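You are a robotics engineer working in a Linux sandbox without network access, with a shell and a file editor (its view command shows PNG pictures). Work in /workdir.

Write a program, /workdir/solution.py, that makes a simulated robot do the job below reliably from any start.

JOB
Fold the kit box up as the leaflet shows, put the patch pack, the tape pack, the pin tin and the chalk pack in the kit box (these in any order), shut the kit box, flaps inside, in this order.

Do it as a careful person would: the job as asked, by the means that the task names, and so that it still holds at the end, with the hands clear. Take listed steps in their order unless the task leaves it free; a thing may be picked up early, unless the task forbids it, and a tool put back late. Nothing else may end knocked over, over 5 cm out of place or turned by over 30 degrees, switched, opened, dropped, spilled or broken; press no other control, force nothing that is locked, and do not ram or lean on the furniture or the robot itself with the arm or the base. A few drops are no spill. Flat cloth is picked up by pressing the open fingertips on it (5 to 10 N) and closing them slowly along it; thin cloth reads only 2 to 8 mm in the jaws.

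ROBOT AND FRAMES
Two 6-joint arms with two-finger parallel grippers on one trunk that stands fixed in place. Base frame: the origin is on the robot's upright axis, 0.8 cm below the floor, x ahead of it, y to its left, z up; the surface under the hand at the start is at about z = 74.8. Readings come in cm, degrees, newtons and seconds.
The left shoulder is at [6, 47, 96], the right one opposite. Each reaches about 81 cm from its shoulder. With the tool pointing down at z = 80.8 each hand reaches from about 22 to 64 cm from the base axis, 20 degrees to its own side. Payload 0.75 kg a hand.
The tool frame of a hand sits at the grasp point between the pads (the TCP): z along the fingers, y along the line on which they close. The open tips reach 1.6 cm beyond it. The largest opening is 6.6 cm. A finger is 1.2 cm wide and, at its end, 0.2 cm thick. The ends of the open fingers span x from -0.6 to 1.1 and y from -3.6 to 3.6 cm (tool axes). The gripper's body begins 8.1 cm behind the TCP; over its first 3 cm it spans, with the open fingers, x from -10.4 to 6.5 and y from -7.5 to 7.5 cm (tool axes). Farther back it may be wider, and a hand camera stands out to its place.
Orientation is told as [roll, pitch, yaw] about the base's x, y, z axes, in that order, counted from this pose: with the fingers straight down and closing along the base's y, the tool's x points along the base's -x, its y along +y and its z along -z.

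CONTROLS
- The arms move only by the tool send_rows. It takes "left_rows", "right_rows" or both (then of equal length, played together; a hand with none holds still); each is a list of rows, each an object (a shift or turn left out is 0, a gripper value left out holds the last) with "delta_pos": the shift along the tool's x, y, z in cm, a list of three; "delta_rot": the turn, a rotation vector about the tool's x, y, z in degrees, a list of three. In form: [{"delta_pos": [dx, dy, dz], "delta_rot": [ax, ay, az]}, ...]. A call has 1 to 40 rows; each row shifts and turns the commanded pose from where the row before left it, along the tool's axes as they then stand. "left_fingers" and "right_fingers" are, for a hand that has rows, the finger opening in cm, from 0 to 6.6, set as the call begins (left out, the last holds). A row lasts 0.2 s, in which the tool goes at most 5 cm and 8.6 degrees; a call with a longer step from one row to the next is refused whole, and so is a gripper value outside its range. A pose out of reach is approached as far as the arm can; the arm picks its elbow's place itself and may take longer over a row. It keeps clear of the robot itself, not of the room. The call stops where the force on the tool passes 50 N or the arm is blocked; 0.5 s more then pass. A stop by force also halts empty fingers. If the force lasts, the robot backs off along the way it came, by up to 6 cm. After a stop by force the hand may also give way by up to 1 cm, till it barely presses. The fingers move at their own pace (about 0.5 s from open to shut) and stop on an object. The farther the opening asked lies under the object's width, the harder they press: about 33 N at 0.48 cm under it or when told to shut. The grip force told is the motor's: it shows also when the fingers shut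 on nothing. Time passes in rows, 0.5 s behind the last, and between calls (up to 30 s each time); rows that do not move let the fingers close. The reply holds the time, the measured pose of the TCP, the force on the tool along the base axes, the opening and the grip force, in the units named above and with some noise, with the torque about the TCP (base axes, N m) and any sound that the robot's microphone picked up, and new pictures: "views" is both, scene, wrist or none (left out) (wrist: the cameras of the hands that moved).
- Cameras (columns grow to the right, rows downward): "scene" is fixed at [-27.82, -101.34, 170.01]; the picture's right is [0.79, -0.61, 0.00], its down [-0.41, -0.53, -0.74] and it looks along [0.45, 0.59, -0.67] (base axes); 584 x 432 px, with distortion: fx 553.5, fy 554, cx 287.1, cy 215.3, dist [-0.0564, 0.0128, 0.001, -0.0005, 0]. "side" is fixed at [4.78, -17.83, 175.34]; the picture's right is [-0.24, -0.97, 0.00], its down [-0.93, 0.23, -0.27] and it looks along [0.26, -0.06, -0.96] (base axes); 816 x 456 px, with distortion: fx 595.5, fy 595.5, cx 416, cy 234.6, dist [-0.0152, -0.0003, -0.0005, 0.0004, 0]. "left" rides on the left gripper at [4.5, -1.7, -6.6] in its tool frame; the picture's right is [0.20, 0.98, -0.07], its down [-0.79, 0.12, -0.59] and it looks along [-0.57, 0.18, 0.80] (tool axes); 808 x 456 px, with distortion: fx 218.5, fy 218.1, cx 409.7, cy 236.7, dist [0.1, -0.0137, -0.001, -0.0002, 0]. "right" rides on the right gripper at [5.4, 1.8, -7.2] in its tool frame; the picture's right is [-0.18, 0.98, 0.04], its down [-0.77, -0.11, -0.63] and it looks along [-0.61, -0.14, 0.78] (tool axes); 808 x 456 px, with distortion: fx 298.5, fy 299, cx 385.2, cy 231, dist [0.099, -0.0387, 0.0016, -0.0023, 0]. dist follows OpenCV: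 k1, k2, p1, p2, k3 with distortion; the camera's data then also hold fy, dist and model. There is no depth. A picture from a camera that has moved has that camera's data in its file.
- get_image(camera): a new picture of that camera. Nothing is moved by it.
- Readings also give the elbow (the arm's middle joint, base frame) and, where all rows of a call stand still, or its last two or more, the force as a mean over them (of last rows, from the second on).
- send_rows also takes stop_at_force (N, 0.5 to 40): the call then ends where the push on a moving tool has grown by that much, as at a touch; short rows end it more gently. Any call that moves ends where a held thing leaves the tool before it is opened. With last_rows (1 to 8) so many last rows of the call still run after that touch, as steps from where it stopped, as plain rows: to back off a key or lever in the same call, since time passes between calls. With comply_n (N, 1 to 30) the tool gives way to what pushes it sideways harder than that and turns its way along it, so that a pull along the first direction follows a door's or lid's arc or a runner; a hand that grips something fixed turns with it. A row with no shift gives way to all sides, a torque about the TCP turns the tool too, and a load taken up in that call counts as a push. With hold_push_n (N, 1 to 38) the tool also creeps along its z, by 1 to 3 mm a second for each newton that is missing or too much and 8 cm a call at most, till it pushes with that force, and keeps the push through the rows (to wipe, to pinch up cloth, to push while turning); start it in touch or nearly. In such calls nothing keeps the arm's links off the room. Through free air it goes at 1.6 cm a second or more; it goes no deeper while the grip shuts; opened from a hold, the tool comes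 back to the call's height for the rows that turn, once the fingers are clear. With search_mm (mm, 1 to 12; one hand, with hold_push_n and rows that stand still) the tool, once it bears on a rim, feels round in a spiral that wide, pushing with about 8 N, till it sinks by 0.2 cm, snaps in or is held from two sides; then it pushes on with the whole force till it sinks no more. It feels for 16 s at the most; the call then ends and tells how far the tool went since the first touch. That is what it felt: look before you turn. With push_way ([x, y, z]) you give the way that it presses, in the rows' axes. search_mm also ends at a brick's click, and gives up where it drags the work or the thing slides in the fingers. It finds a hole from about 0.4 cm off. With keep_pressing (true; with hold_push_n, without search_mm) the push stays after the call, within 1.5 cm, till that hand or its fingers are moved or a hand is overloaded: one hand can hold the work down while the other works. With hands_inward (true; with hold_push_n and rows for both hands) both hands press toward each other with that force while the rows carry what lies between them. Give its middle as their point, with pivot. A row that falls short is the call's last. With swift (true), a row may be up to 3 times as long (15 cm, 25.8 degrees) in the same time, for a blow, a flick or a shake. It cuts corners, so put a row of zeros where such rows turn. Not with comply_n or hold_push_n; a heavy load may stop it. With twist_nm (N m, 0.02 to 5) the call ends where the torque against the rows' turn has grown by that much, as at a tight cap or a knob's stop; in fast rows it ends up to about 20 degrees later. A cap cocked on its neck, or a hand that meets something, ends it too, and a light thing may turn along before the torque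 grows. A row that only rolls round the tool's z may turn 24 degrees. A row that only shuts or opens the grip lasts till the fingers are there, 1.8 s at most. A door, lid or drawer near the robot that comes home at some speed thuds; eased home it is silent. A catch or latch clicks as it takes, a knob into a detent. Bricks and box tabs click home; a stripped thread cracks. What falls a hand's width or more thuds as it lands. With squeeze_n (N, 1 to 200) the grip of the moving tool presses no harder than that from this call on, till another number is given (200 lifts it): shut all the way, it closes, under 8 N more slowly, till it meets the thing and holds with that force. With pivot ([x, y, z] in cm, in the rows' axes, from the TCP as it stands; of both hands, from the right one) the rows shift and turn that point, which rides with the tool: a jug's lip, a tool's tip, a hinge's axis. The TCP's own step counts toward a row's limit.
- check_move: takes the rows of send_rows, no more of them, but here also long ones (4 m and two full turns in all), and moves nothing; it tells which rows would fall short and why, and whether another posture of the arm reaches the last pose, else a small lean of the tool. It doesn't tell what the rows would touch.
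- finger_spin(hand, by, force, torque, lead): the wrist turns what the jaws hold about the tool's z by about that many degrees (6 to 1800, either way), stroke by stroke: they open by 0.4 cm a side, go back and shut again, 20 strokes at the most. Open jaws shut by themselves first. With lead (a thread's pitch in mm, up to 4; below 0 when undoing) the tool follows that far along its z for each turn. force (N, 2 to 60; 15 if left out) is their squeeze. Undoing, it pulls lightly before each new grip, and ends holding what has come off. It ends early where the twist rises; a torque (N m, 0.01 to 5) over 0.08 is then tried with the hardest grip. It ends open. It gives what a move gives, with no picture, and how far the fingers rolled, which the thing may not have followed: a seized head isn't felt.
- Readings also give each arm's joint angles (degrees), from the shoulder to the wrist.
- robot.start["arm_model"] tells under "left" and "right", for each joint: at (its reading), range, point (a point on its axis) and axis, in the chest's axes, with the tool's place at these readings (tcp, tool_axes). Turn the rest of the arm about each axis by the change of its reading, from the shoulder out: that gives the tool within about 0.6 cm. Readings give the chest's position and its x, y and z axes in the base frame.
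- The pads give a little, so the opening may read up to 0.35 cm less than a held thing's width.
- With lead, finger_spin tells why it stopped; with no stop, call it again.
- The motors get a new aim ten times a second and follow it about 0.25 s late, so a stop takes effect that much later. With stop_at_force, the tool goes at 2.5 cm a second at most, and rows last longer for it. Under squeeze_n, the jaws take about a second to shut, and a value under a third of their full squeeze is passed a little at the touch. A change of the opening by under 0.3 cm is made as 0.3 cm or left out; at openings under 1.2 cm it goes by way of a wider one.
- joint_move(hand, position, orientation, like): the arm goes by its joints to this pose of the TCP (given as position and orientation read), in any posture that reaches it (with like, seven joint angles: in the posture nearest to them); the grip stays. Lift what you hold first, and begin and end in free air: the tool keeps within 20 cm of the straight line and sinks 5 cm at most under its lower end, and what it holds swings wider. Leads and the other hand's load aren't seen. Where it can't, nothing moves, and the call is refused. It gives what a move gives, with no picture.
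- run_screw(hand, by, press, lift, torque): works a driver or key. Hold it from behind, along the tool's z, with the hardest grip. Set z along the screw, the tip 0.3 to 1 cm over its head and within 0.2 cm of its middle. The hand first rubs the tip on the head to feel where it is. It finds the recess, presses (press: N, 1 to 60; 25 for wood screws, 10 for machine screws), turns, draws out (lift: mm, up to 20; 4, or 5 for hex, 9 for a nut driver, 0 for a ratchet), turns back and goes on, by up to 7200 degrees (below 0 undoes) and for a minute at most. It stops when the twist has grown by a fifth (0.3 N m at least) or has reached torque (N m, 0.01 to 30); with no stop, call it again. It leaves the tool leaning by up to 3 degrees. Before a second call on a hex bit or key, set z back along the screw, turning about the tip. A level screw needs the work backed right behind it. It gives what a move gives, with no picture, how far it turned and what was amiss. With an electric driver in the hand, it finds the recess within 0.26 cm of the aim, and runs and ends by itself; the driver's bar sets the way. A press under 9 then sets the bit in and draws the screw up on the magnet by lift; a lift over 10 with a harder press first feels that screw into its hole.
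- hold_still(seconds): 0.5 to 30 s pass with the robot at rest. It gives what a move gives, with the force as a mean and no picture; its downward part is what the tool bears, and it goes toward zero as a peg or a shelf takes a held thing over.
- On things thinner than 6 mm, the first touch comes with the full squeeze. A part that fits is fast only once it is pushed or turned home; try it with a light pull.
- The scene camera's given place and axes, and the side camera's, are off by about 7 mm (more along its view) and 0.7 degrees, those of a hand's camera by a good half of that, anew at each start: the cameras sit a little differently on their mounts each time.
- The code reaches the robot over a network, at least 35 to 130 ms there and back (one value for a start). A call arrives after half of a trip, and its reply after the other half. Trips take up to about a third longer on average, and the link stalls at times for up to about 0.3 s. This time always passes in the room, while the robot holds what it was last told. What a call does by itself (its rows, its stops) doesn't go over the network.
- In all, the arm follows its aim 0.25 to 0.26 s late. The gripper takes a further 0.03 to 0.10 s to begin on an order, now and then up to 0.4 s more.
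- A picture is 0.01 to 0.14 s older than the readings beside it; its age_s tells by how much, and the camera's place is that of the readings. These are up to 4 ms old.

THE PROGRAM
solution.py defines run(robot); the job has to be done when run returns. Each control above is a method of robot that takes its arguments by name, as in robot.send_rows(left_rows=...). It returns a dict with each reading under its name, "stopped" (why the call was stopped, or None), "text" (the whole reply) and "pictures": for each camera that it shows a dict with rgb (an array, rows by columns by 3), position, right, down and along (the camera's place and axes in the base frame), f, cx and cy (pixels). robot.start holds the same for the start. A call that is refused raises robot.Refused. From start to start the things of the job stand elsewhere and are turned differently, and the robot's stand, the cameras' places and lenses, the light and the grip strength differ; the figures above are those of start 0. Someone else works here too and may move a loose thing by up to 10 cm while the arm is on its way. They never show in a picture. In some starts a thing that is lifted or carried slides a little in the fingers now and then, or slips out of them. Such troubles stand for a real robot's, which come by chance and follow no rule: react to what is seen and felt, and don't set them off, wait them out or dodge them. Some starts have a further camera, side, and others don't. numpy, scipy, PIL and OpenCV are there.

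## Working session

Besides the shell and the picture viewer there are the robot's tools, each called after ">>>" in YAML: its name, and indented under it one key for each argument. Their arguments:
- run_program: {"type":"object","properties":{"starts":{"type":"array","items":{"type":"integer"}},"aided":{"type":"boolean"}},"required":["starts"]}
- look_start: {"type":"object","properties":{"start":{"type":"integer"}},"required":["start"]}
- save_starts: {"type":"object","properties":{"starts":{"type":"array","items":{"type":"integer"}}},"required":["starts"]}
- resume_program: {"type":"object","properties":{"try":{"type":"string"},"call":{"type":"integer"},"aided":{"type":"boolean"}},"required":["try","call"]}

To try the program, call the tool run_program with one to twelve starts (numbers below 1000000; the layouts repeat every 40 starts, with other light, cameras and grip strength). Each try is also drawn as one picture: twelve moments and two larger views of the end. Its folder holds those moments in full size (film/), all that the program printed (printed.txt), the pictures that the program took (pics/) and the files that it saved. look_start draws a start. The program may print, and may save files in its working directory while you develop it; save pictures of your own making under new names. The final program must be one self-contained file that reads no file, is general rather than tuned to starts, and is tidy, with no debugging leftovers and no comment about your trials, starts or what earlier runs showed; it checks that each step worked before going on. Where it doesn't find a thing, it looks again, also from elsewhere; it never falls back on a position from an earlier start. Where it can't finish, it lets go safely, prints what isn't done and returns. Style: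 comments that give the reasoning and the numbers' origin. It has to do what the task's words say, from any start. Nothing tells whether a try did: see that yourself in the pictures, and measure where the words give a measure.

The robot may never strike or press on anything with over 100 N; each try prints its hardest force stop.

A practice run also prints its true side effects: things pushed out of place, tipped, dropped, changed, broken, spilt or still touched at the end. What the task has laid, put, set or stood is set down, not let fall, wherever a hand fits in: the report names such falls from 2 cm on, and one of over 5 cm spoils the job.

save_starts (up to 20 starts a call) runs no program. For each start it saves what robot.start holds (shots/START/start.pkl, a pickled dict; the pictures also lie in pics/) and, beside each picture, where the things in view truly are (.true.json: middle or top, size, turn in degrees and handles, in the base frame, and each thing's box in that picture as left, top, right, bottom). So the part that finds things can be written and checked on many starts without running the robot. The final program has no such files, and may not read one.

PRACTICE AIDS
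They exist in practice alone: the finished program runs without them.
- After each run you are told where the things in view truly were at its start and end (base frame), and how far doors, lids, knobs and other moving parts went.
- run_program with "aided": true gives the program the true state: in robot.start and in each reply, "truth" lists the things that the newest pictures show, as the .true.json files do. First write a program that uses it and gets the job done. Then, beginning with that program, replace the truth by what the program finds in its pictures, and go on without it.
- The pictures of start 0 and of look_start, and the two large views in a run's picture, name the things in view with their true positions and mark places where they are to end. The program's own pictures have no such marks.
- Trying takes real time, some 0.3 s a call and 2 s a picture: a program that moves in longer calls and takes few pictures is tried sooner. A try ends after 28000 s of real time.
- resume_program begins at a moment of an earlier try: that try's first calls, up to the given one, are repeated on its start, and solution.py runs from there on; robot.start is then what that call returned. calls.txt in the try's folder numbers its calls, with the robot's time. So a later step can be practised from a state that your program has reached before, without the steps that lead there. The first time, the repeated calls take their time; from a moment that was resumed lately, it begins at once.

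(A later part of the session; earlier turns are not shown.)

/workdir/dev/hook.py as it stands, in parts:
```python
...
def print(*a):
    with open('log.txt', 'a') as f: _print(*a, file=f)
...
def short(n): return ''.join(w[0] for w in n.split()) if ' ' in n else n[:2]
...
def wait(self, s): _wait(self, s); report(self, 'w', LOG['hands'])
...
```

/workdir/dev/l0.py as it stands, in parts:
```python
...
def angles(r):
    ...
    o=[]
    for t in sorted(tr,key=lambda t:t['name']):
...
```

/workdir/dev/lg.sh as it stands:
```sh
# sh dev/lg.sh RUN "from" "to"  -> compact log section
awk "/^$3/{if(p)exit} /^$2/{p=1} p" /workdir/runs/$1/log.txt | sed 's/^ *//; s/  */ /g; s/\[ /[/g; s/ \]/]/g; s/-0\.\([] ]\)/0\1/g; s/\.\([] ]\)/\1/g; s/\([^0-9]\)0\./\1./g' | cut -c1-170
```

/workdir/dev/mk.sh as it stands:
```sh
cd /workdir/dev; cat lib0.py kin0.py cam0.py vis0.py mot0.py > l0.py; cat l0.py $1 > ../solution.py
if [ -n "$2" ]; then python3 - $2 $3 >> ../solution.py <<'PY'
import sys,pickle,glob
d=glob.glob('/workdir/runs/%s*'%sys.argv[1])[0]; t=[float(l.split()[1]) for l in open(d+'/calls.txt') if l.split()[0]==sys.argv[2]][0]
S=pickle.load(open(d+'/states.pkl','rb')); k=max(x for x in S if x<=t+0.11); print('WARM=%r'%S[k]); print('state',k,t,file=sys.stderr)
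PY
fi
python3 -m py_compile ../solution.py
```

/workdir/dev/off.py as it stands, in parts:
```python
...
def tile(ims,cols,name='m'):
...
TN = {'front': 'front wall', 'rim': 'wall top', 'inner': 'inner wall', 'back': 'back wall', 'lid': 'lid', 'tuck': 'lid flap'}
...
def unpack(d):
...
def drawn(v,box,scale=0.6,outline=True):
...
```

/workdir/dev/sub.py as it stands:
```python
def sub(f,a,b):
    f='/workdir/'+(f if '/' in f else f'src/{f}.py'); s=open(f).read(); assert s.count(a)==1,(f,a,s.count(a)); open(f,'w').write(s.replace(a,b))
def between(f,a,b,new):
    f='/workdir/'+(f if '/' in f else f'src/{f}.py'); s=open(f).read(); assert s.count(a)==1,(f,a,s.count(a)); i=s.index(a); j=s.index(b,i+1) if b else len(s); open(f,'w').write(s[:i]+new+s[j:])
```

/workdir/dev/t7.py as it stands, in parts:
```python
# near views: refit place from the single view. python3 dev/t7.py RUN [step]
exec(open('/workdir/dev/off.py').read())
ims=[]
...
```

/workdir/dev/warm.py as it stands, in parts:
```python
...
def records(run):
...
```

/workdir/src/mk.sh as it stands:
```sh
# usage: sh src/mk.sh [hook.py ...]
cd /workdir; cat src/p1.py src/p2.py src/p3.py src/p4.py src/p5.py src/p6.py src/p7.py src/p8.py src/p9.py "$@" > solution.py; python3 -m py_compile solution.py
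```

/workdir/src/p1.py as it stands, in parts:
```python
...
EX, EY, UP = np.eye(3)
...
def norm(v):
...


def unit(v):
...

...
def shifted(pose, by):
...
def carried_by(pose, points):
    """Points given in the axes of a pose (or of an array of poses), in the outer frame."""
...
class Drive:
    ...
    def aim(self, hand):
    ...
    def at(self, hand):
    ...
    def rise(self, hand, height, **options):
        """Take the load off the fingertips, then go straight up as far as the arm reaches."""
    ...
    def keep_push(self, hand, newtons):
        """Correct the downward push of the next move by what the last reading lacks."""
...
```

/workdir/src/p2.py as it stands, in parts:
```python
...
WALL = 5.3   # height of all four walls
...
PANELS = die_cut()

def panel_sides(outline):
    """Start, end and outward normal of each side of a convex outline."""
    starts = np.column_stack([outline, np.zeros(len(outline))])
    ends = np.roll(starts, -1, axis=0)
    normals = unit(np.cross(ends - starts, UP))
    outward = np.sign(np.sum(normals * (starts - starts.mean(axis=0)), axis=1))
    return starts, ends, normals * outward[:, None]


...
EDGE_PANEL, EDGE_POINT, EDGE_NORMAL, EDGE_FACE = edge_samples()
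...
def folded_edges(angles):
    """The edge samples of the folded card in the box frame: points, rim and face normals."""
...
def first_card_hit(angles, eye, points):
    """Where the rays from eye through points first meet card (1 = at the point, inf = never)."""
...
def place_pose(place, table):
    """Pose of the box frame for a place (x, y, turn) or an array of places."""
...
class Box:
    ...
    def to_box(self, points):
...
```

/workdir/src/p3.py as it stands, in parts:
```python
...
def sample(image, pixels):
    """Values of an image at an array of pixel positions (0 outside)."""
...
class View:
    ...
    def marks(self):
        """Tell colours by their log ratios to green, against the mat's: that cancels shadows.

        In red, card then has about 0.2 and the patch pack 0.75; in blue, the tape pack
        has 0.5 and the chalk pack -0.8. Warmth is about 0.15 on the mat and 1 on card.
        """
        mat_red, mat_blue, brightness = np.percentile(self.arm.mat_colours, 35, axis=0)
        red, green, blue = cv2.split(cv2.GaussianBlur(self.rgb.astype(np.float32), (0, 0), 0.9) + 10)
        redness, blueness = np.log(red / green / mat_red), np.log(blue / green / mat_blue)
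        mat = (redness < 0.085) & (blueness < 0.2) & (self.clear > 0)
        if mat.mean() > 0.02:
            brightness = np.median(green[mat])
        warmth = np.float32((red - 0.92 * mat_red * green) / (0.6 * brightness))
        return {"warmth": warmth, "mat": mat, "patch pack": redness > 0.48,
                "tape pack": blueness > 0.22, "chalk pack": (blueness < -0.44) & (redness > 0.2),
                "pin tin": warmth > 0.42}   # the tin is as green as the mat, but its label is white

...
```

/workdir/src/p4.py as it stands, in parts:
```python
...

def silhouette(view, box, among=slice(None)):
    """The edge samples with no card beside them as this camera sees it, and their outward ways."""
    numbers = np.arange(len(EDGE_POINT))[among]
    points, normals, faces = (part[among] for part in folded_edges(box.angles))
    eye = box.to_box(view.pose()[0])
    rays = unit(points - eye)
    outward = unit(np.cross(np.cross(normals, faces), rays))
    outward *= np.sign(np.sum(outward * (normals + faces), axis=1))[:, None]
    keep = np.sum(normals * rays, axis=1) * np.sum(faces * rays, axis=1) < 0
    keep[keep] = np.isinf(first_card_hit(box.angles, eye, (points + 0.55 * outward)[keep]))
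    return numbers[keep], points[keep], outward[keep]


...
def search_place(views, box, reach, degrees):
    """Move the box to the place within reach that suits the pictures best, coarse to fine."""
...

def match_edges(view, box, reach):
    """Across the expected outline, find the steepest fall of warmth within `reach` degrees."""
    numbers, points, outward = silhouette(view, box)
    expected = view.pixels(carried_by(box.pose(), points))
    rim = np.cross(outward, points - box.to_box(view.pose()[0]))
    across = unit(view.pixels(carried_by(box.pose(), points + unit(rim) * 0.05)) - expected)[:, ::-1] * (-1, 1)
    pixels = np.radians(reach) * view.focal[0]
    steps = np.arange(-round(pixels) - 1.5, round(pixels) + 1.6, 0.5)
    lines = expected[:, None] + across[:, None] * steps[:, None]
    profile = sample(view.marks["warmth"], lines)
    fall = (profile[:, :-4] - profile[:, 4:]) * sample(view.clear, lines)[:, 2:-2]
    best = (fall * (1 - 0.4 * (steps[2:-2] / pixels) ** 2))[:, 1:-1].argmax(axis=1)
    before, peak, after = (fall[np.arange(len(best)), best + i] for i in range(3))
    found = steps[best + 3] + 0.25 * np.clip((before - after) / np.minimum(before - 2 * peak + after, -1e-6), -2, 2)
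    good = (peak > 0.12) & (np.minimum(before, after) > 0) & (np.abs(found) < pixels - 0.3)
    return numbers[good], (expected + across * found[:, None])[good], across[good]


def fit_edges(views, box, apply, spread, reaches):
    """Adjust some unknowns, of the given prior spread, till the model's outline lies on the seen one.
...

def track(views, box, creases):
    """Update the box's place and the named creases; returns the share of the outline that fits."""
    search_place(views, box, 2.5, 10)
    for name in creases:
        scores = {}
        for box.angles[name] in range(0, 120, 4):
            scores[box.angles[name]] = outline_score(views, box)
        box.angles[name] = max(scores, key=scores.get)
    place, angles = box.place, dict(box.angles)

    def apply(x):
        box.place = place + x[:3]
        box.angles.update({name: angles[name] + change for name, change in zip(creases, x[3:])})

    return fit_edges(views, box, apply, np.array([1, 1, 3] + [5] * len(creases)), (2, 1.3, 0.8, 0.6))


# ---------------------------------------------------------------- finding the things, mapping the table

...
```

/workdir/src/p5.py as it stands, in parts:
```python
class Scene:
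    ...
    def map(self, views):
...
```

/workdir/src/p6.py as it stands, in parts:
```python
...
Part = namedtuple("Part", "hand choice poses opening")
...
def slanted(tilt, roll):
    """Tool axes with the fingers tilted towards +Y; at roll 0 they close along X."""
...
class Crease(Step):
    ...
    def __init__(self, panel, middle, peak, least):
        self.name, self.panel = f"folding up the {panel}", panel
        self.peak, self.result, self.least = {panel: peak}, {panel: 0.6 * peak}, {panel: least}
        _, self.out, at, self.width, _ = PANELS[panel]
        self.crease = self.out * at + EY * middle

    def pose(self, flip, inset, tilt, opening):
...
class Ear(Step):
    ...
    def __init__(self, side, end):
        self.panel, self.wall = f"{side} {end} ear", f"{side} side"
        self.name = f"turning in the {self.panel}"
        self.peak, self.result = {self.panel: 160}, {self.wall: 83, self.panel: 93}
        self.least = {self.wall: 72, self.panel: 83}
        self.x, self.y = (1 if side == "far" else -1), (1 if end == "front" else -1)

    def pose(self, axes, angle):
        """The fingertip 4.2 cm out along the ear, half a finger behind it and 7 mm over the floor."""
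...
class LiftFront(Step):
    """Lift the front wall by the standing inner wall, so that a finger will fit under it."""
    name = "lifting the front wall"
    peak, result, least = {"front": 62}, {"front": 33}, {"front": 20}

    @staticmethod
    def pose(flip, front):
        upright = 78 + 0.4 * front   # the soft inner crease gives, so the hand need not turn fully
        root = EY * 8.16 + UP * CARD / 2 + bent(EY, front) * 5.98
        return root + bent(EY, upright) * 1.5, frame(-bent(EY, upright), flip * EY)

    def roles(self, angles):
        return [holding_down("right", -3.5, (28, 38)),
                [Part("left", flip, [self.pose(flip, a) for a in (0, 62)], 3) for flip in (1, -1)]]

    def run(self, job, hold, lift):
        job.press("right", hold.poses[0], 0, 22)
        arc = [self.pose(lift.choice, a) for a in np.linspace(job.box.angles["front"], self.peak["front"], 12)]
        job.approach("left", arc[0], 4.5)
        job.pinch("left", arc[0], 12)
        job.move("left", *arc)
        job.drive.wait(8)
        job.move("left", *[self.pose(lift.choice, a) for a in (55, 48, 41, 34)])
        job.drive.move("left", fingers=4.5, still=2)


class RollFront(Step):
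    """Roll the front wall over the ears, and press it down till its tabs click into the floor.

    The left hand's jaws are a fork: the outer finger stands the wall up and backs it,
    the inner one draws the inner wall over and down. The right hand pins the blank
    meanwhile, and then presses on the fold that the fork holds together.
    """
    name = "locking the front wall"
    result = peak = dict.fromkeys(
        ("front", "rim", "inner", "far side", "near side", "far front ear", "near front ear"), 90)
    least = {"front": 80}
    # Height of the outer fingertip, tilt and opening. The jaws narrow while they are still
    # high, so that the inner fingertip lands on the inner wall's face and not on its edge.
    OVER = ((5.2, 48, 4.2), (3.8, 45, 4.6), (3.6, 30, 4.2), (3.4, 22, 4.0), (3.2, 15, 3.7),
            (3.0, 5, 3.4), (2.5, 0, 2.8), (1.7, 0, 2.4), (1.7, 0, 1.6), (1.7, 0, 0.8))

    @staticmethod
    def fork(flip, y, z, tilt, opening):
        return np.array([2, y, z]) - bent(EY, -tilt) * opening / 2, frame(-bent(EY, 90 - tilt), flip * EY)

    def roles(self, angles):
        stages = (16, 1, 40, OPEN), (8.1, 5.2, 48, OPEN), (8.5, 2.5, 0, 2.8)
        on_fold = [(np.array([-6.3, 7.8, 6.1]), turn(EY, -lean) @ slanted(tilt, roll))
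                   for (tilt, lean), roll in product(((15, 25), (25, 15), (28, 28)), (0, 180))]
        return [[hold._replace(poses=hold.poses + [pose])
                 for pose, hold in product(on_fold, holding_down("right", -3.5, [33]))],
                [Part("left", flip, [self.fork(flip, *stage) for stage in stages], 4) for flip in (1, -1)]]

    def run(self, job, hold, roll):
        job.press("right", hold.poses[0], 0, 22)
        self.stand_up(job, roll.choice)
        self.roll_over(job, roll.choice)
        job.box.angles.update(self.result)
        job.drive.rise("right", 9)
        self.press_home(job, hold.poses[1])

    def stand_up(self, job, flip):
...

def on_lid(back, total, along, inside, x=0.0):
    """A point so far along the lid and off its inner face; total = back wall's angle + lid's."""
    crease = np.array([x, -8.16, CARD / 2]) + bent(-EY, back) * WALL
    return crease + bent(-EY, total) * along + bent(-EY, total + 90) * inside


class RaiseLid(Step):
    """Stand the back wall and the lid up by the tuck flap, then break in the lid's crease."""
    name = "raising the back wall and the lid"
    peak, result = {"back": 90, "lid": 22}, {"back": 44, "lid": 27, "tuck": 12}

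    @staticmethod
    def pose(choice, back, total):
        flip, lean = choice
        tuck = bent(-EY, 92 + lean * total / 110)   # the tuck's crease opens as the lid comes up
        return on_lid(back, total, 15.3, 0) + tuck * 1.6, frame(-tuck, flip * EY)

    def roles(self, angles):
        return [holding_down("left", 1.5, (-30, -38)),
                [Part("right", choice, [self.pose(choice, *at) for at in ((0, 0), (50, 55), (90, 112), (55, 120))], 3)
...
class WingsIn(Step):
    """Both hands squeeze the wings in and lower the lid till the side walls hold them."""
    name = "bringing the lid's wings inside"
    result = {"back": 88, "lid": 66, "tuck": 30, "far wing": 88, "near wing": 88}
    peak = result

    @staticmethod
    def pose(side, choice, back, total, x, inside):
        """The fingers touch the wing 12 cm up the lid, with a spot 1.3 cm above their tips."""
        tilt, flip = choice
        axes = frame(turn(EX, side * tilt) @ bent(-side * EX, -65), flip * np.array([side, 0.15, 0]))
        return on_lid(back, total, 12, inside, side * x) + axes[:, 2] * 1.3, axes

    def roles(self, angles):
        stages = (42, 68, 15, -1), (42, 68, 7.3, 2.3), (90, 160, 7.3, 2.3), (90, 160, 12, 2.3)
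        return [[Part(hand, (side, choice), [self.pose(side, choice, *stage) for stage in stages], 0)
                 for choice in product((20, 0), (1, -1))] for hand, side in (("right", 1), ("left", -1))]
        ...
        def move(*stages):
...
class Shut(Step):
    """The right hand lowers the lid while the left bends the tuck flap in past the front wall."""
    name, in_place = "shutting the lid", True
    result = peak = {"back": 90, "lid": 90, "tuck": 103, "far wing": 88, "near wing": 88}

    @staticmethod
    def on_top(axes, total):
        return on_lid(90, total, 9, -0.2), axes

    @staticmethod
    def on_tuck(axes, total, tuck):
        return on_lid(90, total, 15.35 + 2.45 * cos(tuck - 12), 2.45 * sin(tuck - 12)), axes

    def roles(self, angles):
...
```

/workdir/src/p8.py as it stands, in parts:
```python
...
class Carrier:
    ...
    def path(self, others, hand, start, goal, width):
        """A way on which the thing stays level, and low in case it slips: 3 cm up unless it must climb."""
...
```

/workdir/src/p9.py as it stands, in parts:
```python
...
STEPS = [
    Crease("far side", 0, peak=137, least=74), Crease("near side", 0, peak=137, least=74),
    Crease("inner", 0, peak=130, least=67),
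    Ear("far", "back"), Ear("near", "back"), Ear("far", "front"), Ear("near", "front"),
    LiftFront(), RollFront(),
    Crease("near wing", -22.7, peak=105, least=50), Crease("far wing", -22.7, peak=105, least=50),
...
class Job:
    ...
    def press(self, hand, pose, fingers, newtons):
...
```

View /workdir/pics/m.png

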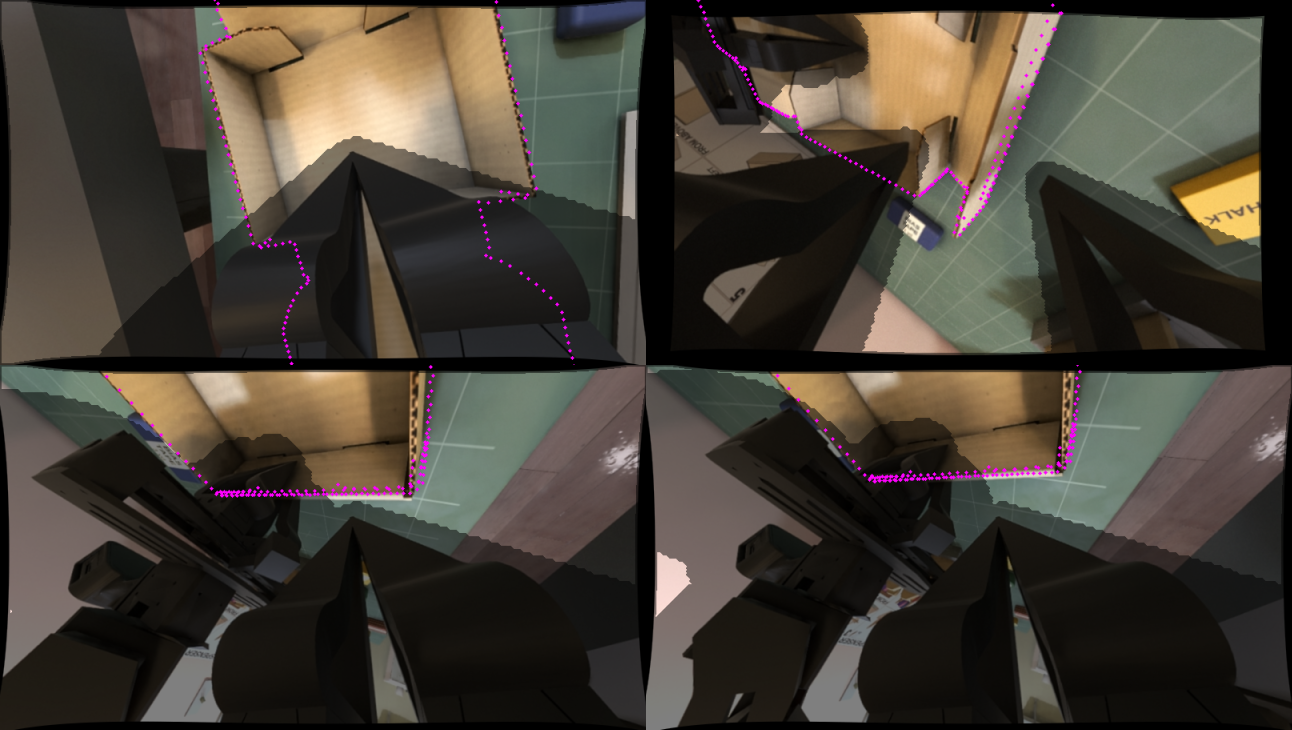

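```bash
cd /workdir && python3 - <<'EOF'
import sys; sys.path.insert(0,'/workdir/dev')
from sub import *
sub('p6',"np.array([-6.3, 7.8, 6.1])","np.array([-6.3, 7.85, 5.9])")
sub('p6','''        self.press_home(job, hold.poses[1])
''','''        job.box.place = job.box.place + (job.drive.at("left")[0] - job.drive.aim("left")[0]) * (1, 1, 0)
        self.press_home(job, hold.poses[1], roll.poses[-1])
''')
sub('p6','''                [Part("left", flip, [self.fork(flip, *stage) for stage in stages], 4) for flip in (1, -1)]]
''','''                [Part("left", flip, [self.fork(flip, *stage) for stage in stages] + [(np.array([5, 7.8, 5.7]), slanted(-5, roll))], 4)
                 for flip, roll in product((1, -1), (0, 180))]]
''')
between('p6','''    @staticmethod
    def press_home''','''

def on_lid''','''    @staticmethod
    def bear_on_fold(job, hand, pose, pushes):
        drive = job.drive
        job.press(hand, pose, 0, 15)
        for push in pushes:
            if drive.at(hand)[0][2] < job.box.table + WALL - 0.5:   # slid off
                return
            drive.keep_push(hand, push)
            drive.move(hand, still=2)
            drive.wait(3)

    def press_home(self, job, right, left):
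        """The fold is 7 mm wide; if no click is heard, try a little farther out and farther in."""
        drive, clicks = job.drive, job.drive.clicks
        for across in (0, 0.3, -0.3):
            self.bear_on_fold(job, "right", shifted(right, EY * across), (22, 28, 33, 37, 40, 42, 42))
            if drive.clicks > clicks:
                break
            drive.rise("right", 3)
        else:
            return
        drive.move("left", fingers=2.8, still=2)
        drive.wait(5)
        drive.rise("left", 7)
        self.bear_on_fold(job, "left", left, (22, 28, 33, 37))
''')
EOF
python3 dev/warm.py 050_start105,050_start43,050_start113,050_start57 locking USE_TRUTH=True 'VERBOSE=("ing",)' 'STOP_AFTER="locking"'
```

```text
050_start105 call 747 t 1065.3 locking the front wall
050_start43 call 827 t 1117.5 locking the front wall
050_start113 call 768 t 1131.8 locking the front wall
050_start57 call 850 t 1199.2 locking the front wall
```

>>> resume_program:
  try: "050_start105"
  call: 747
  aided: true

```text
start 105: the program ran to its end; ended at 1226 s after 140 calls; force stops 0; side effects: none; picture: runs/052_start105/film.png
truly, at the start (base frame, cm): kit box middle [34.7, -14.5, 75.0], turned 137.0 degrees; patch pack middle [46.3, 10.3, 75.9], turned 153.0 degrees; kit box inside top [34.6, -14.7, 75.2], turned 137.0 degrees; tape pack middle [55.6, 6.2, 75.8], turned 79.0 degrees; pin tin middle [37.0, 9.5, 75.9], turned -46.0 degrees; chalk pack middle [36.9, 28.3, 75.8], turned -27.0 degrees; kit box right side middle [26.4, -6.8, 75.0], turned to -0.0 degrees (shut 90.0, open 0.0); kit box right back ear middle [19.1, -14.7, 75.0], turned to 0.0 degrees (shut 90.0, open 0.0); kit box right front ear middle [33.7, 1.0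, 75.0], turned to -0.0 degrees (shut 90.0, open 0.0); kit box back wall middle [27.3, -22.5, 75.0], turned to -0.0 degrees (shut 90.0, open 0.0); kit box front wall middle [42.0, -6.6, 75.0], turned to -0.0 degrees (shut 90.0, open 0.0); kit box wall top middle [44.1, -4.4, 75.0], turned to -0.0 degrees (shut 90.0, open 0.0); kit box inner wall middle [46.1, -2.3, 75.0], turned to -0.0 degrees (shut 90.0, open 0.0); kit box left side middle [43.0, -22.2, 75.0], turned to -0.0 degrees (shut 90.0, open 0.0); kit box right lid wing middle [12.6, -23.3, 75.0], turned to 0.0 degrees (shut 90.0, open 0.0); kit box lid middle [20.3, -30.0, 75.0], turned to -0.0 degrees (shut 90.0, open 0.0)
truly, at the end (base frame, cm): kit box middle [37.1, 1.0, 75.0], turned -178.0 degrees; patch pack middle [36.6, 59.5, 75.9], turned 0.0 degrees; kit box inside top [37.1, 0.9, 75.2], turned -178.0 degrees; tape pack middle [55.6, 6.2, 75.8], turned 79.0 degrees; pin tin middle [38.7, 37.6, 75.9], turned -91.0 degrees; chalk pack middle [36.9, 28.3, 75.8], turned -27.0 degrees; kit box wall top middle [36.9, 8.9, 80.3], turned to 92.5 degrees (shut 90.0, open 0.0); kit box right side middle [28.5, 0.8, 77.7], turned to 89.7 degrees (shut 90.0, open 0.0); kit box front wall middle [36.9, 9.2, 77.7], turned to 89.5 degrees (shut 90.0, open 0.0); kit box inner wall middle [36.9, 8.5, 77.7], turned to 86.7 degrees (shut 90.0, open 0.0); kit box right back ear middle [31.6, -6.8, 77.7], turned to 92.2 degrees (shut 90.0, open 0.0); kit box left back ear middle [43.1, -6.4, 77.7], turned to 94.8 degrees (shut 90.0, open 0.0); kit box left side middle [45.8, 1.3, 77.7], turned to 89.7 degrees (shut 90.0, open 0.0); kit box back wall middle [37.4, -9.8, 75.0], turned to -0.0 degrees (shut 90.0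, open 0.0); side wall middle [54.0, 29.2, 81.1], turned -101.0 degrees; kit box right lid wing middle [27.5, -20.7, 75.0], turned to 0.7 degrees (shut 90.0, open 0.0)
truly, parts that move: kit box right side turns from 90 (shut) to 0 (open) degrees: -0 at the start, -0 to 89.7 on the way, 89.7 at the end; kit box right back ear turns from 90 (shut) to 0 (open) degrees: 0 at the start, 0 to 92.4 on the way, 92.2 at the end; kit box right front ear turns from 90 (shut) to 0 (open) degrees: -0 at the start, -0 to 97.1 on the way, 89.6 at the end; kit box back wall turns from 90 (shut) to 0 (open) degrees: -0 at the start, -0.3 to 0.1 on the way, -0 at the end; kit box front wall turns from 90 (shut) to 0 (open) degrees: -0 at the start, -0 to 91.3 on the way, 89.5 at the end; kit box wall top turns from 90 (shut) to 0 (open) degrees: -0 at the start, -0 to 94.2 on the way, 92.5 at the end; kit box inner wall turns from 90 (shut) to 0 (open) degrees: -0 at the start, -0 to 128.7 on the way, 86.7 at the end; kit box left side turns from 90 (shut) to 0 (open) degrees: -0 at the start, -0 to 89.8 on the way, 89.7 at the end
sim 1225 real 202
```

```bash
cd /workdir && sh dev/lg.sh 052_start105 locking zzz | tail -n +19
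```

```text
m l [2.2 6.7 2.8] e[.2 -.2 .3] F[0 -2 8] w2.78/1 ri=14 in=128 ns=86
m l [2 7 1.7] e[0 -.1 0] F[-1 0 2] w2.50/0 ri=30 fs=87
m l [1.8 7.3 1.5] e[-.2 -.2 -.2] F[5 -7 0] w1.79/6 ri=38
m l [1.8 7.8 1.5] e[-.2 -.1 -.2] F[5 -7 0] w.86/8 ri=58 in=120
m r [-.1 -3.6 9.2] e[-.1 -.1 -.4] F[0 0 -3] w.00/16 
m r [-6.6 7.9 8.9] e[-.3 0 -.1] F[-1 -5 1] w.00/15 
m r [-6.5 7.8 6.5] e[-.2 0 -.1] F[0 0 2] w.00/16 
m r [-6.5 7.7 5.7] e[-.2 -.2 -.2] F[-1 -3 1] w.00/15 
m r [-6.5 7.8 5.6] e[-.2 -.1 -.3] F[1 2 11] w.00/16 
m r [-6.4 7.8 5.6] e[-.1 -.1 -.3] F[-1 -2 12] w.00/15 
m r [-6.4 7.8 5.6] e[-.1 -.1 -.3] F[-2 -4 15] w.00/16 
m r [-6.4 7.8 5.5] e[-.1 -.1 -.4] F[-2 -5 18] w.00/16 ri=61 in=117
w r [-6.4 7.8 5.5] e[-.1 -.1 -.4] F[-3 -6 18] w.00/16 
m r [-6.4 7.8 5.5] e[-.1 -.1 -.4] F[0 -1 21] w.00/16 ri=67 in=112
w r [-6.4 7.7 5.4] e[-.1 -.1 -.5] F[0 -1 21] w.00/15 ri=71 in=108
[1148] heard: click, click
m r [-6.4 7.7 5.3] e[-.1 -.1 -.6] F[0 -2 25] w.00/15 ri=80 in=100
w r [-6.4 7.7 5.3] e[-.1 -.1 -.6] F[-1 -3 26] w.00/16 
m r [-6.4 7.7 5.3] e[-.1 -.1 -.6] F[-2 -3 28] w.00/15 
w r [-6.4 7.7 5.3] e[-.1 -.1 -.6] F[-2 -2 28] w.00/16 
m r [-6.4 7.7 5.3] e[-.1 -.2 -.6] F[0 -2 31] w.00/15 
w r [-6.4 7.7 5.2] e[-.1 -.2 -.7] F[0 -4 32] w.00/16 ri=87 in=93 ns=89
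m r [-6.4 7.7 5.2] e[-.1 -.2 -.7] F[1 1 36] w.00/16 ri=91 in=89
w r [-6.4 7.6 5.2] e[-.1 -.2 -.7] F[1 1 36] w.00/16 
m r [-6.4 7.6 5.2] e[-.1 -.2 -.7] F[1 1 40] w.00/15 
w r [-6.4 7.6 5.2] e[-.1 -.2 -.7] F[0 -1 42] w.00/16 ri=94 in=86
m l [2.1 8.2 1.5] e[.1 .4 -.2] F[2 -3 -3] w2.78/0 
w l [2.1 8.2 1.5] e[.1 .4 -.2] F[3 -2 -2] w2.78/0 
m l [2 9.1 6.1] e[-.1 1.2 -2.6] F[3 -2 -23] w2.78/0 
m l [4.9 7.9 8.2] e[-.1 .1 -.8] F[0 0 -1] w.00/18 
m l [5 7.9 6.4] e[0 .1 0] F[1 -1 1] w.00/18 
m l [5 7.8 5.7] e[0 0 0] F[0 0 2] w.00/18 
m l [5 7.9 5.4] e[0 .1 -.3] F[-1 1 10] w.00/17 
m l [5 7.9 5.4] e[0 .1 -.3] F[-2 4 13] w.00/18 
m l [5 7.9 5.4] e[0 .1 -.3] F[0 1 16] w.00/18 
w l [5 7.9 5.4] e[0 .1 -.3] F[-1 1 17] w.00/17 
m l [5 7.9 5.5] e[0 .1 -.2] F[-2 4 22] w.00/17 
w l [5 7.9 5.5] e[0 .1 -.2] F[-3 4 22] w.00/17 
m l [5 7.9 5.5] e[0 .1 -.2] F[-2 2 27] w.00/18 
w l [5 7.9 5.5] e[0 .1 -.2] F[-1 3 27] w.00/17 
m l [5 7.9 5.5] e[0 .1 -.2] F[0 1 38] w.00/17 
w l [5 7.9 5.5] e[0 .1 -.2] F[1 1 38] w.00/18 
m r [-6.4 7.9 9] e[-.1 0 0] F[1 1 -3] w.00/16 
m l [4.9 7.8 9] e[-.1 0 0] F[1 -1 -2] w.00/17 
[1225] look .69 [37.9 .5 .9] d[-.1 .5 0] fr=89 ri=92 in=86 fs=89 ns=89 ffe=89 nfe=89 | 
dev stop
sim 1225 real 202
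```

```bash
cd /workdir; grep -h -A3 "^turning" runs/050_start105/log.txt runs/050_start48/log.txt | grep look | cut -c1-120
```

```text
(no output)
```

```bash
cd /workdir && grep -h -E "^turning|look" runs/050_start48/log.txt | sed -n '/^turning/,$p' | cut -c1-120 | head -24
```

```text
turning in the far back ear
   [712] look 0.77 [37.8 -3.9  6.6] d[-0.2  0.1 -0.9] | 
   [766] look 0.83 [37.9 -4.   6.5] d[ 0.1 -0.1 -0.1] fbe=95 | 
turning in the near back ear
   [812] look 0.70 [38.  -4.1  6.6] d[ 0.1 -0.1  0.1] nbe=94 | 
turning in the far front ear
   [843] look 0.89 [37. -4. 14.] d[-1.   0.1  7.4] ffe=-1 | 
   [910] look 0.90 [37.1 -3.8 13.8] d[ 0.1  0.2 -0.2] ffe=-1 | 
   [977] look 0.91 [37.1 -3.9 13.8] d[-0. -0. -0.] ffe=-1 | 
   [1043] look 0.90 [37.1 -3.8 13.8] d[ 0.   0.1 -0. ] ffe=-1 | 
   [1110] look 0.85 [37.1 -3.8 13.8] d[-0.  -0.1 -0. ] ffe=-1 | 
```

```bash
cd /workdir && cat > dev/t5.py <<'EOF'
# python3 dev/t5.py RUN@t ... [raw]  draws looks with truth angles
exec(open('/workdir/dev/off.py').read())
ims=[]; raw='raw' in sys.argv
for a in sys.argv[1:]:
    if '@' not in a: continue
    run,t=a.split('@'); run=glob.glob('/workdir/runs/*'+run.replace('_','_start'))[-1].split('/')[-1]
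    for k,d in records(run):
        if k=='look' and abs(d['t']-int(t))<2:
            V,box,A=unpack(d); box.angles.update(A); search_place(V,box,2.5,10); ims+=[drawn(v,box,0.6,not raw) for v in V[:2]]; break
tile(ims,2 if len(ims)<5 else 4)
EOF
grep -h -E "^turning|look" runs/050_start105/log.txt | sed -n '/^turning/,$p' | cut -c1-120 | head -12; python3 dev/t5.py 50_48@766 50_48@812 raw
```

```text
turning in the far back ear
   [783] look 0.60 [37.9 -0.2  0.2] d[-0.1 -0.2  0.2] | 
   [839] look 0.87 [38.  -0.1  0.3] d[0.1 0.  0.1] fbe=95 | 
turning in the near back ear
   [886] look 0.72 [38.  -0.2  0.2] d[-0.  -0.1 -0.1] nbe=92 | 
turning in the far front ear
   [951] look 0.76 [37.9 -0.3  0.3] d[-0.1 -0.1  0.1] ffe=95 | 
turning in the near front ear
   [1016] look 0.88 [37.8 -0.3  0.6] d[-0.1 -0.1  0.3] nfe=96 | 
   [1065] look 0.81 [38.  -0.   0.9] d[0.2 0.3 0.3] fr=30 | 
   [1253] look 0.71 [38.2  0.1  1.1] d[0.2 0.1 0.2] fr=38 ri=1 in=76 fs=83 ns=82 ffe=88 nfe=88 | 
   [1344] look 0.78 [38.1  0.6  1.5] d[-0.1  0.5  0.4] fr=52 ri=34 in=77 fs=83 ns=82 ffe=88 nfe=88 | 
```

View /workdir/pics/m.png

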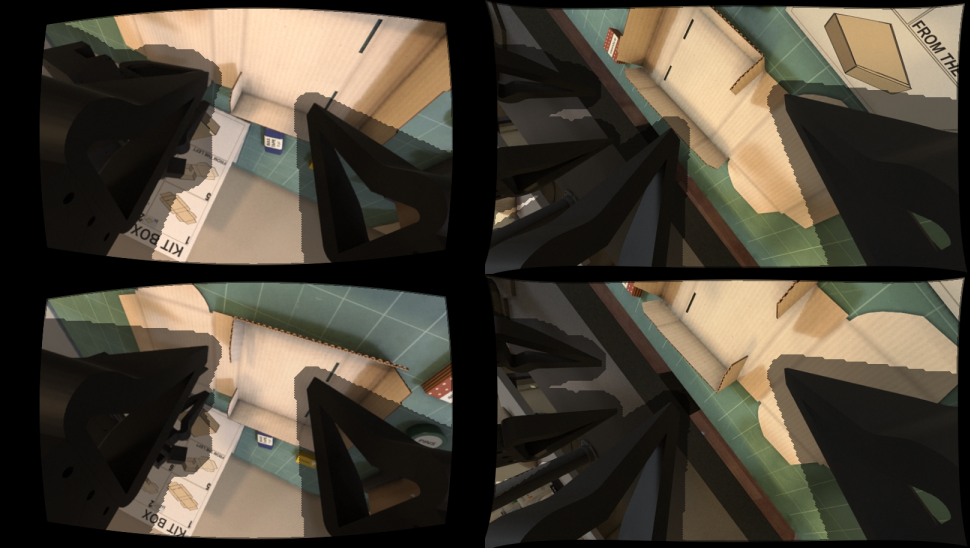

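```bash
cd /workdir && cp src/p4.py /tmp/p4_old.py && python3 - <<'EOF'
import sys; sys.path.insert(0,'/workdir/dev')
from sub import *
between('p4','def silhouette(','def match_edges(','''def contours(view, box, among=slice(None)):
    """The edge samples at which a panel ends for this camera, their outward ways, and the eye."""
    numbers = np.arange(len(EDGE_POINT))[among]
    points, normals, faces = (part[among] for part in folded_edges(box.angles))
    eye = box.to_box(view.pose()[0])
    rays = unit(points - eye)
    outward = unit(np.cross(np.cross(normals, faces), rays))
    outward *= np.sign(np.sum(outward * (normals + faces), axis=1))[:, None]
    keep = np.sum(normals * rays, axis=1) * np.sum(faces * rays, axis=1) < 0
    return numbers[keep], points[keep], outward[keep], eye


def silhouette(view, box, among=slice(None)):
    """Those of the contours that have no card beside them."""
    numbers, points, outward, eye = contours(view, box, among)
    keep = np.isinf(first_card_hit(box.angles, eye, points + 0.55 * outward))
    return numbers[keep], points[keep], outward[keep]


def outline_contrast(view, pose, points, outward, width):
    """How much warmer the picture is just inside an outline than outside, for each box pose."""
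    inside, outside = (view.pixels(carried_by(pose, points + outward * way)) for way in (-width, width))
    fall = sample(view.marks["warmth"], inside) - sample(view.marks["warmth"], outside)
    return (sample(view.clear, inside) * sample(view.clear, outside) * np.clip(fall, -0.2, 0.5)).sum(axis=-1)


def search_place(views, box, reach, degrees, unsure=()):
    """Move the box to the place within reach that suits the pictures best, coarse to fine.

    Panels that hang on one of the `unsure` creases have no say.
    """
    sure = np.flatnonzero(np.array([not hangs_on(name, unsure) for name in PANELS])[EDGE_PANEL])
    while reach > 0.5:
        shifts = np.linspace(-reach, reach, 15)
        changes = np.array(list(product(shifts, shifts, np.linspace(-degrees, degrees, 17))))
        poses, among = place_pose(box.place + changes, box.table), sure[::3 if reach > 3 else 1]
        scores = sum(outline_contrast(view, poses, *silhouette(view, box, among)[1:], max(reach / 8, 0.25))
                     for view in views)
        box.place = box.place + changes[np.argmax(scores - norm(changes / (reach, reach, degrees)))]
        reach, degrees = reach / 4, degrees / 4


def agreement(view, box):
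    """Evidence for the box's shape: contours that show count for it, those that do not count against it.

    In front of other card, a contour shows only as a change of brightness.
    """
    _, points, outward, eye = contours(view, box)
    behind = (first_card_hit(box.angles, eye, points + 0.4 * outward) - 1) * norm(points - eye)
    across = points[:, None] + outward[:, None] * np.linspace(-0.3, 0.3, 5)[:, None]
    pixels = view.pixels(carried_by(box.pose(), across))
    warmth, shade = sample(view.marks["warmth"], pixels), sample(view.marks["shade"], pixels)
    change = np.minimum(np.ptp(shade, axis=1), 0.4)
    evidence = np.where(np.isinf(behind), np.clip(warmth[:, 0] - warmth[:, -1], change / 2, 0.4), change)
    on_mat = sample(np.uint8(view.marks["mat"]), pixels)[:, 0]
    return np.sum((behind > 0.7) * sample(view.clear, pixels).all(axis=1) * (evidence - 0.18 - 0.2 * on_mat))


''')
between('p4','def track(','# ---------------------------------------------------------------- finding the things','''def refit(views, box, creases=()):
    """Fit the box's place and some creases that are roughly known; returns the share that fits."""
    place, angles = box.place, dict(box.angles)

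    def apply(x):
        box.place = place + x[:3]
        box.angles.update({name: angles[name] + change for name, change in zip(creases, x[3:])})

    return fit_edges(views, box, apply, np.array([0.7, 0.7, 2] + [3] * len(creases)), (3, 2, 1.3, 0.8, 0.6))


def track(views, box, scans):
    """Find the box's place, then the best of each scan's combinations of angles, and refit them all."""
    creases = [name for scan in scans for name in scan]
    search_place(views, box, 2.5, 10, [name for scan in scans for name in scan if np.ptp(scan[name]) > 45])
    for scan in scans:
        scores = {}
        for angles in product(*scan.values()):
            box.angles.update(zip(scan, angles))
            scores[angles] = sum(agreement(view, box) for view in views)
        box.angles.update(zip(scan, max(scores, key=scores.get)))
    return refit(views, box, creases)


''')
sub('p2','''def panel_sides(outline):''','''def hangs_on(name, creases):
    """Whether a panel moves with one of these creases."""
    return name is not None and (name in creases or hangs_on(PANELS[name].parent, creases))


def panel_sides(outline):''')
sub('p3','''return {"warmth": warmth, "mat": mat,''','''return {"warmth": warmth, "shade": np.log(green), "mat": mat,''')
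sub('p6','''        _, self.out, at, self.width, _ = PANELS[panel]
''','''        self.scans = [{panel: range(0, 112, 3)}]
        _, self.out, at, self.width, _ = PANELS[panel]
''')
sub('p6','''        self.least = {self.wall: 72, self.panel: 83}
''','''        self.least = {self.wall: 72, self.panel: 83}
        self.scans = [{self.wall: range(56, 96, 3), self.panel: range(0, 112, 3)}]
''')
sub('p6','''{"front": 33}, {"front": 20}
''','''{"front": 33}, {"front": 20}
    scans = [{"front": range(0, 61, 4), "inner": range(40, 91, 5)}]
''')
sub('p6','''    least = {"front": 80}
''','''    least = {"front": 80}
    scans = [{"front": range(20, 91, 5), "rim": (0, 20, 40, 60, 85), "inner": (65, 80, 95)},
             {"far side": range(70, 91, 4)}, {"near side": range(70, 91, 4)}]
''')
sub('p6','''{"back": 44, "lid": 27, "tuck": 12}
''','''{"back": 44, "lid": 27, "tuck": 12}
    scans = [{"back": range(0, 70, 4), "lid": range(-12, 60, 3)}, {"tuck": range(0, 112, 4)}]
''')
sub('p6','''    peak = result

''','''    peak = result
    scans = [{"back": range(30, 91, 5), "lid": range(0, 94, 2)},
             {"tuck": range(0, 112, 4)}, {"far wing": range(40, 92, 4)}, {"near wing": range(40, 92, 4)}]

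''')
sub('p6','''"tuck": 103, "far wing": 88, "near wing": 88}
''','''"tuck": 103, "far wing": 88, "near wing": 88}
    scans = WingsIn.scans
''')
EOF
cat > dev/t6.py <<'EOF'
# tracker evaluation on logged looks: python3 dev/t6.py 'glob' [step substr]
exec(open('/workdir/dev/off.py').read())
from multiprocessing import Pool
cv2.setNumThreads(1)
BY={s.name:s for s in STEPS}
def one(run):
    out=[]
    for k,d in records(run):
        if k!='look' or len(d['views'])>2: continue
        if not d['creases'] or d['step'] not in BY or not any(x in d['step'] for x in sys.argv[2:] or ['']): continue
        V,box,A=unpack(d)
        st=BY[d['step']]; C=[n for s in st.scans for n in s]; box.angles.update(A); box.angles.update(st.result); p0=box.place.copy(); t0=time.time()
        sh=track(V,box,st.scans)
        fresh={n:d['truth']['kit box '+TN[n]]['t']>d['t']-6 for n in C if n in A}
        out.append((run[1:3]+'_'+run.split('start')[1],int(d['t']),d['step'],sh,{n:(box.angles[n],A[n],fresh[n]) for n in C if n in A},box.place-p0,time.time()-t0))
    return out
runs=sorted(os.path.basename(p) for g in sys.argv[1].split(',') for p in glob.glob('/workdir/runs/'+g))
R=sum(Pool(2).map(one,runs,1),[]); E={}
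for r in R:
    for n,(a,b,f) in r[4].items():
        if f: E.setdefault((r[2].split()[0][:4],n.split()[-1]),[]).append((a-b,f'{r[0]}@{r[1]}:{a:.0f}/{b:.0f}'))
for k,v in E.items():
    e=np.array([x[0] for x in v]); print(*k,len(e),'med %.1f'%np.median(e),'p80 %.1f'%np.percentile(abs(e),80),'bad',sum(abs(e)>6),*[x[1] for x in sorted(v,key=lambda x:-abs(x[0])) if abs(x[0])>6][:6])
print('share',np.percentile([r[3] for r in R],[0,5,20,50]),'time',np.percentile([r[6] for r in R],[50,100]),*['%s@%d:%.2f'%(r[0],r[1],r[3]) for r in R if r[3]<.45][:8])
EOF
time OMP_NUM_THREADS=1 python3 dev/t6.py '046*,049*,050*,051*,052*'
```

```text
fold side 73 med 1.7 p80 2.6 bad 0
fold inner 25 med 1.1 p80 1.8 bad 1 46_66@628:90/46
turn side 62 med 1.9 p80 3.9 bad 8 50_70@1043:56/36 50_70@1100:56/36 50_70@1156:56/36 50_70@1212:56/36 49_66@798:83/70 50_70@986:48/36
turn ear 62 med 0.5 p80 3.8 bad 7 46_51@859:21/2 46_51@944:21/2 46_40@1134:18/2 46_51@1030:15/1 46_51@987:15/2 46_51@902:15/2
lift front 7 med 0.5 p80 1.3 bad 0
lift inner 7 med 0.3 p80 1.3 bad 0
lock front 26 med 0.0 p80 1.4 bad 1 50_105@1253:32/38
lock rim 26 med 0.8 p80 14.1 bad 16 50_105@1253:84/1 50_91@1228:19/2 50_57@1333:19/2 50_105@1518:19/34 50_105@1430:20/34 50_43@1625:21/36
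lock inner 26 med 2.8 p80 14.7 bad 16 50_105@1430:96/78 50_105@1518:95/77 50_57@1452:93/76 50_57@1677:92/76 50_91@1228:60/75 50_43@1625:92/77
lock side 52 med 1.0 p80 3.6 bad 2 50_113@1373:85/75 50_113@1538:85/79
fold wing 9 med -0.3 p80 3.0 bad 0
fold tuck 9 med 1.6 p80 2.5 bad 0
rais back 1 med -0.6 p80 0.6 bad 0
rais lid 3 med 1.3 p80 3.6 bad 0
rais tuck 3 med -0.3 p80 1.3 bad 0
brin back 12 med 4.0 p80 14.8 bad 4 50_80@2522:89/48 50_80@2323:56/40 50_80@2345:55/40 50_80@2366:55/40
brin lid 12 med -1.9 p80 57.5 bad 4 50_80@2366:92/25 50_80@2345:92/25 50_80@2323:91/25 50_80@2522:59/38
brin tuck 12 med 7.4 p80 19.4 bad 8 50_80@2323:35/12 50_80@2366:32/12 50_80@2345:32/12 50_80@2522:32/14 50_91@2254:20/11 50_91@2345:21/13
brin wing 24 med -0.2 p80 20.1 bad 9 50_80@2522:39/65 50_80@2323:40/64 50_80@2522:88/64 50_80@2345:44/64 50_80@2366:44/64 50_80@2452:84/64
shut back 2 med 0.2 p80 0.4 bad 0
shut lid 2 med -0.2 p80 0.4 bad 0
shut tuck 2 med 0.5 p80 0.7 bad 0
shut wing 4 med -8.1 p80 8.6 bad 4 49_66@2051:79/88 49_66@2096:80/88 49_66@2096:80/88 49_66@2051:80/88
share [0.06 0.56 0.71 0.79] time [0.81 3.77] 49_66@798:0.45 50_80@1869:0.32 50_80@2323:0.13 50_80@2345:0.11 50_80@2366:0.11 50_80@2522:0.06
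real	3m27.746s
user	6m21.352s
sys	0m13.796s
```

```bash
cd /workdir && python3 dev/t5.py 46_66@628 49_66@798 50_80@1869 50_105@1253; grep -h -E "^[a-z]|look|moved|Stopped" runs/050_start80/log.txt | sed -n '/^folding up the tuck/,$p' | cut -c1-130 | head -40
```

```text
folding up the tuck
   [1685] look 0.72 [33.7  1.8 -7.9] d[-0.1  0.   0.4] tu=38 | 
   [1742] look 0.75 [33.8  1.9 -7.9] d[ 0.1  0.1 -0. ] tu=94 | 
   [1796] look 0.83 [34.   1.9 -8.3] d[ 0.2 -0.  -0.4] tu=103 | 
raising the back wall and the lid
   [1869] look 0.12 [33.9  2.3 -8.1] d[-0.1  0.4  0.2] ba=90 li=27 | 
   [1884] look 0.39 [ 33.6   2.1 -12.3] d[-3.6 -1.5 15.5] ba=46 li=27 | ba=46
packing the tape pack
   [1956] look 0.53 [ 32.9   2.5 -14.9] d[-0.7  0.4 -2.6] | 
   [2010] look 0.60 [ 32.9   2.9 -15.8] d[-0.   0.4 -0.9] | 
packing the pin tin
   [2049] look 0.44 [ 33.1   3.2 -15.5] d[0.2 0.4 0.4] | 
   [2060] look 0.49 [ 33.1   3.2 -15.4] d[-0.1 -0.1  0. ] | 
packing the patch pack
   [2103] look 0.48 [ 32.8   3.3 -16.4] d[-0.3  0.1 -1. ] | 
packing the chalk pack
   [2173] look 0.60 [ 33.2   3.2 -16.4] d[ 0.4 -0.1  0. ] | 
   [2243] look 0.59 [ 33.5   3.1 -16.5] d[ 0.4 -0.1 -0.2] | 
   [2294] look 0.61 [ 34.2   2.9 -17.8] d[ 0.7 -0.1 -1.3] | 
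bringing the lid's wings inside
  the box was moved
   [2323] look 0.07 [ 35.5  -8.3 -19.2] d[ 1.9 -1.7 -4.7] ba=39 li=24 fw=63 nw=64 | 
   [2330] look 0.63 [ 34.2   2.8 -17.7] d[-0.1 -0.2  0.3] ba=39 li=24 fw=63 nw=64 | 
  the box was moved
   [2345] look 0.06 [ 35.5  -8.3 -19.5] d[ 2.1 -1.7 -4.8] ba=39 li=24 fw=63 nw=64 | 
   [2351] look 0.63 [ 34.3   2.8 -17.8] d[-0.1 -0.1  0.5] ba=39 li=24 fw=63 nw=64 | 
  the box was moved
   [2366] look 0.06 [ 35.5  -8.3 -19.4] d[ 2.1 -1.7 -4.5] ba=39 li=24 fw=63 nw=64 | 
   [2373] look 0.63 [ 34.2   2.9 -17.7] d[-0.2 -0.1  0.4] ba=39 li=24 fw=63 nw=64 | 
   [2398] look 0.55 [ 34.   -5.9 -29.4] d[0.  0.1 0.6] | 
   [2452] look 0.67 [ 35.6  -3.9 -26.9] d[1.6 2.  2.5] ba=47 li=39 fw=63 nw=64 | ba=47 tu=14
   [2476] look 0.67 [ 33.9  -5.9 -29.5] d[-0.1  0.1  0.5] | 
   [2522] look 0.06 [ 30.6  -6.9 -19.6] d[-3.4 -1.   9.9] ba=48 li=38 fw=63 nw=64 | li=38 fw=63 nw=64
   [2529] look 0.12 [ 26.6  -6.6 -40.5] d[-0.1  0.  -0.3] ba=48 li=38 fw=63 nw=64 | 
Stopped: bringing the lid's wings inside did not succeed. Not done: bringing the lid's wings inside; shutting the lid.
sim 2543 real 2200
```

View /workdir/pics/m.png

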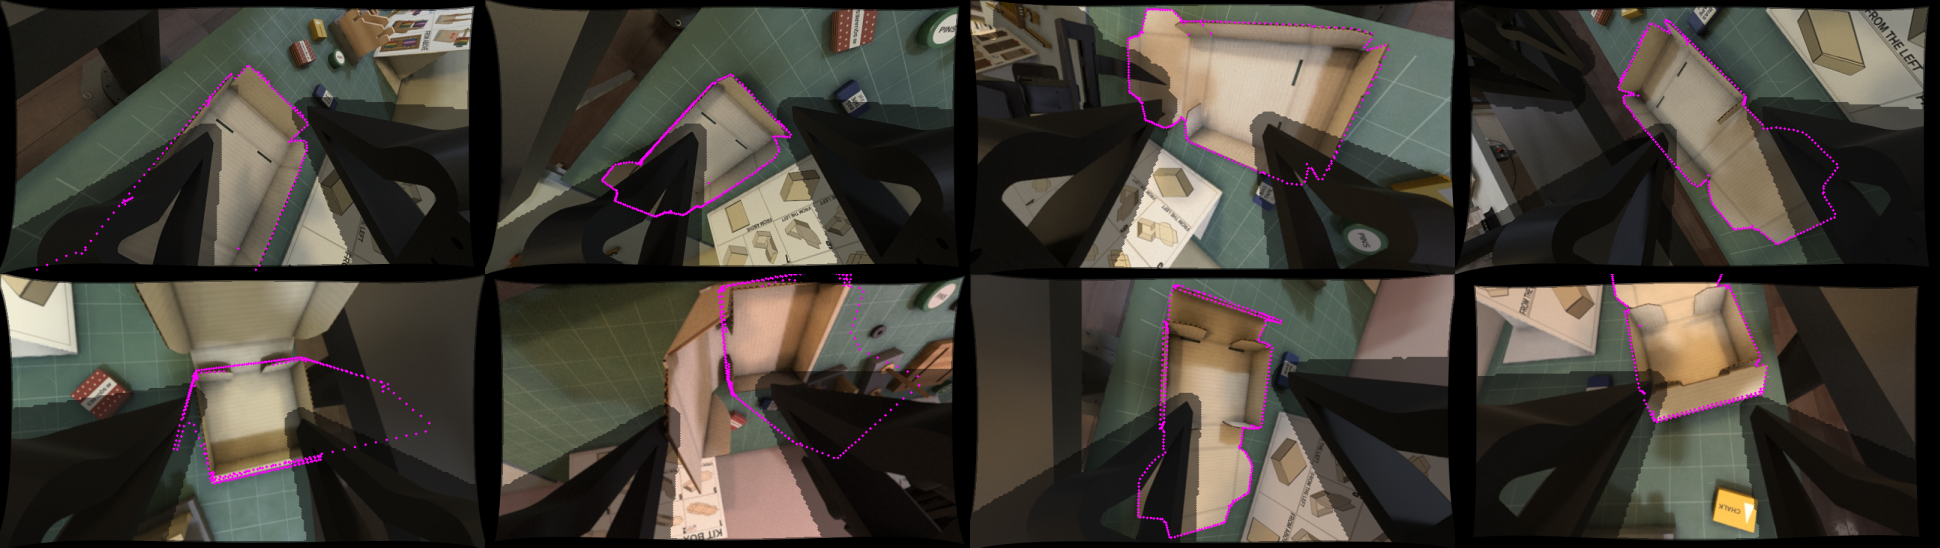

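```bash
cd /workdir && python3 - <<'EOF'
import sys; sys.path.insert(0,'/workdir/dev')
from sub import *
sub('p6',"{self.wall: range(56, 96, 3), self.panel","{self.wall: range(35, 96, 3), self.panel")
sub('dev/t5.py',"search_place(V,box,2.5,10); ims","st={s.name:s for s in STEPS}[d['step']]; (box.angles.update(st.result),print(round(track(V,box,st.scans),2),box.place,{short(n):round(box.angles[n]) for s in st.scans for n in s})) if 'track' in sys.argv else search_place(V,box,2.5,10); ims")
EOF
python3 dev/t5.py 49_66@798 50_80@1869 track
```

```text
0.84 [37.94 -4.08  6.97] {'fs': 71, 'fbe': 96}
0.32 [ 33.78   2.14 -11.06] {'ba': 44, 'li': 33, 'tu': 13}
```

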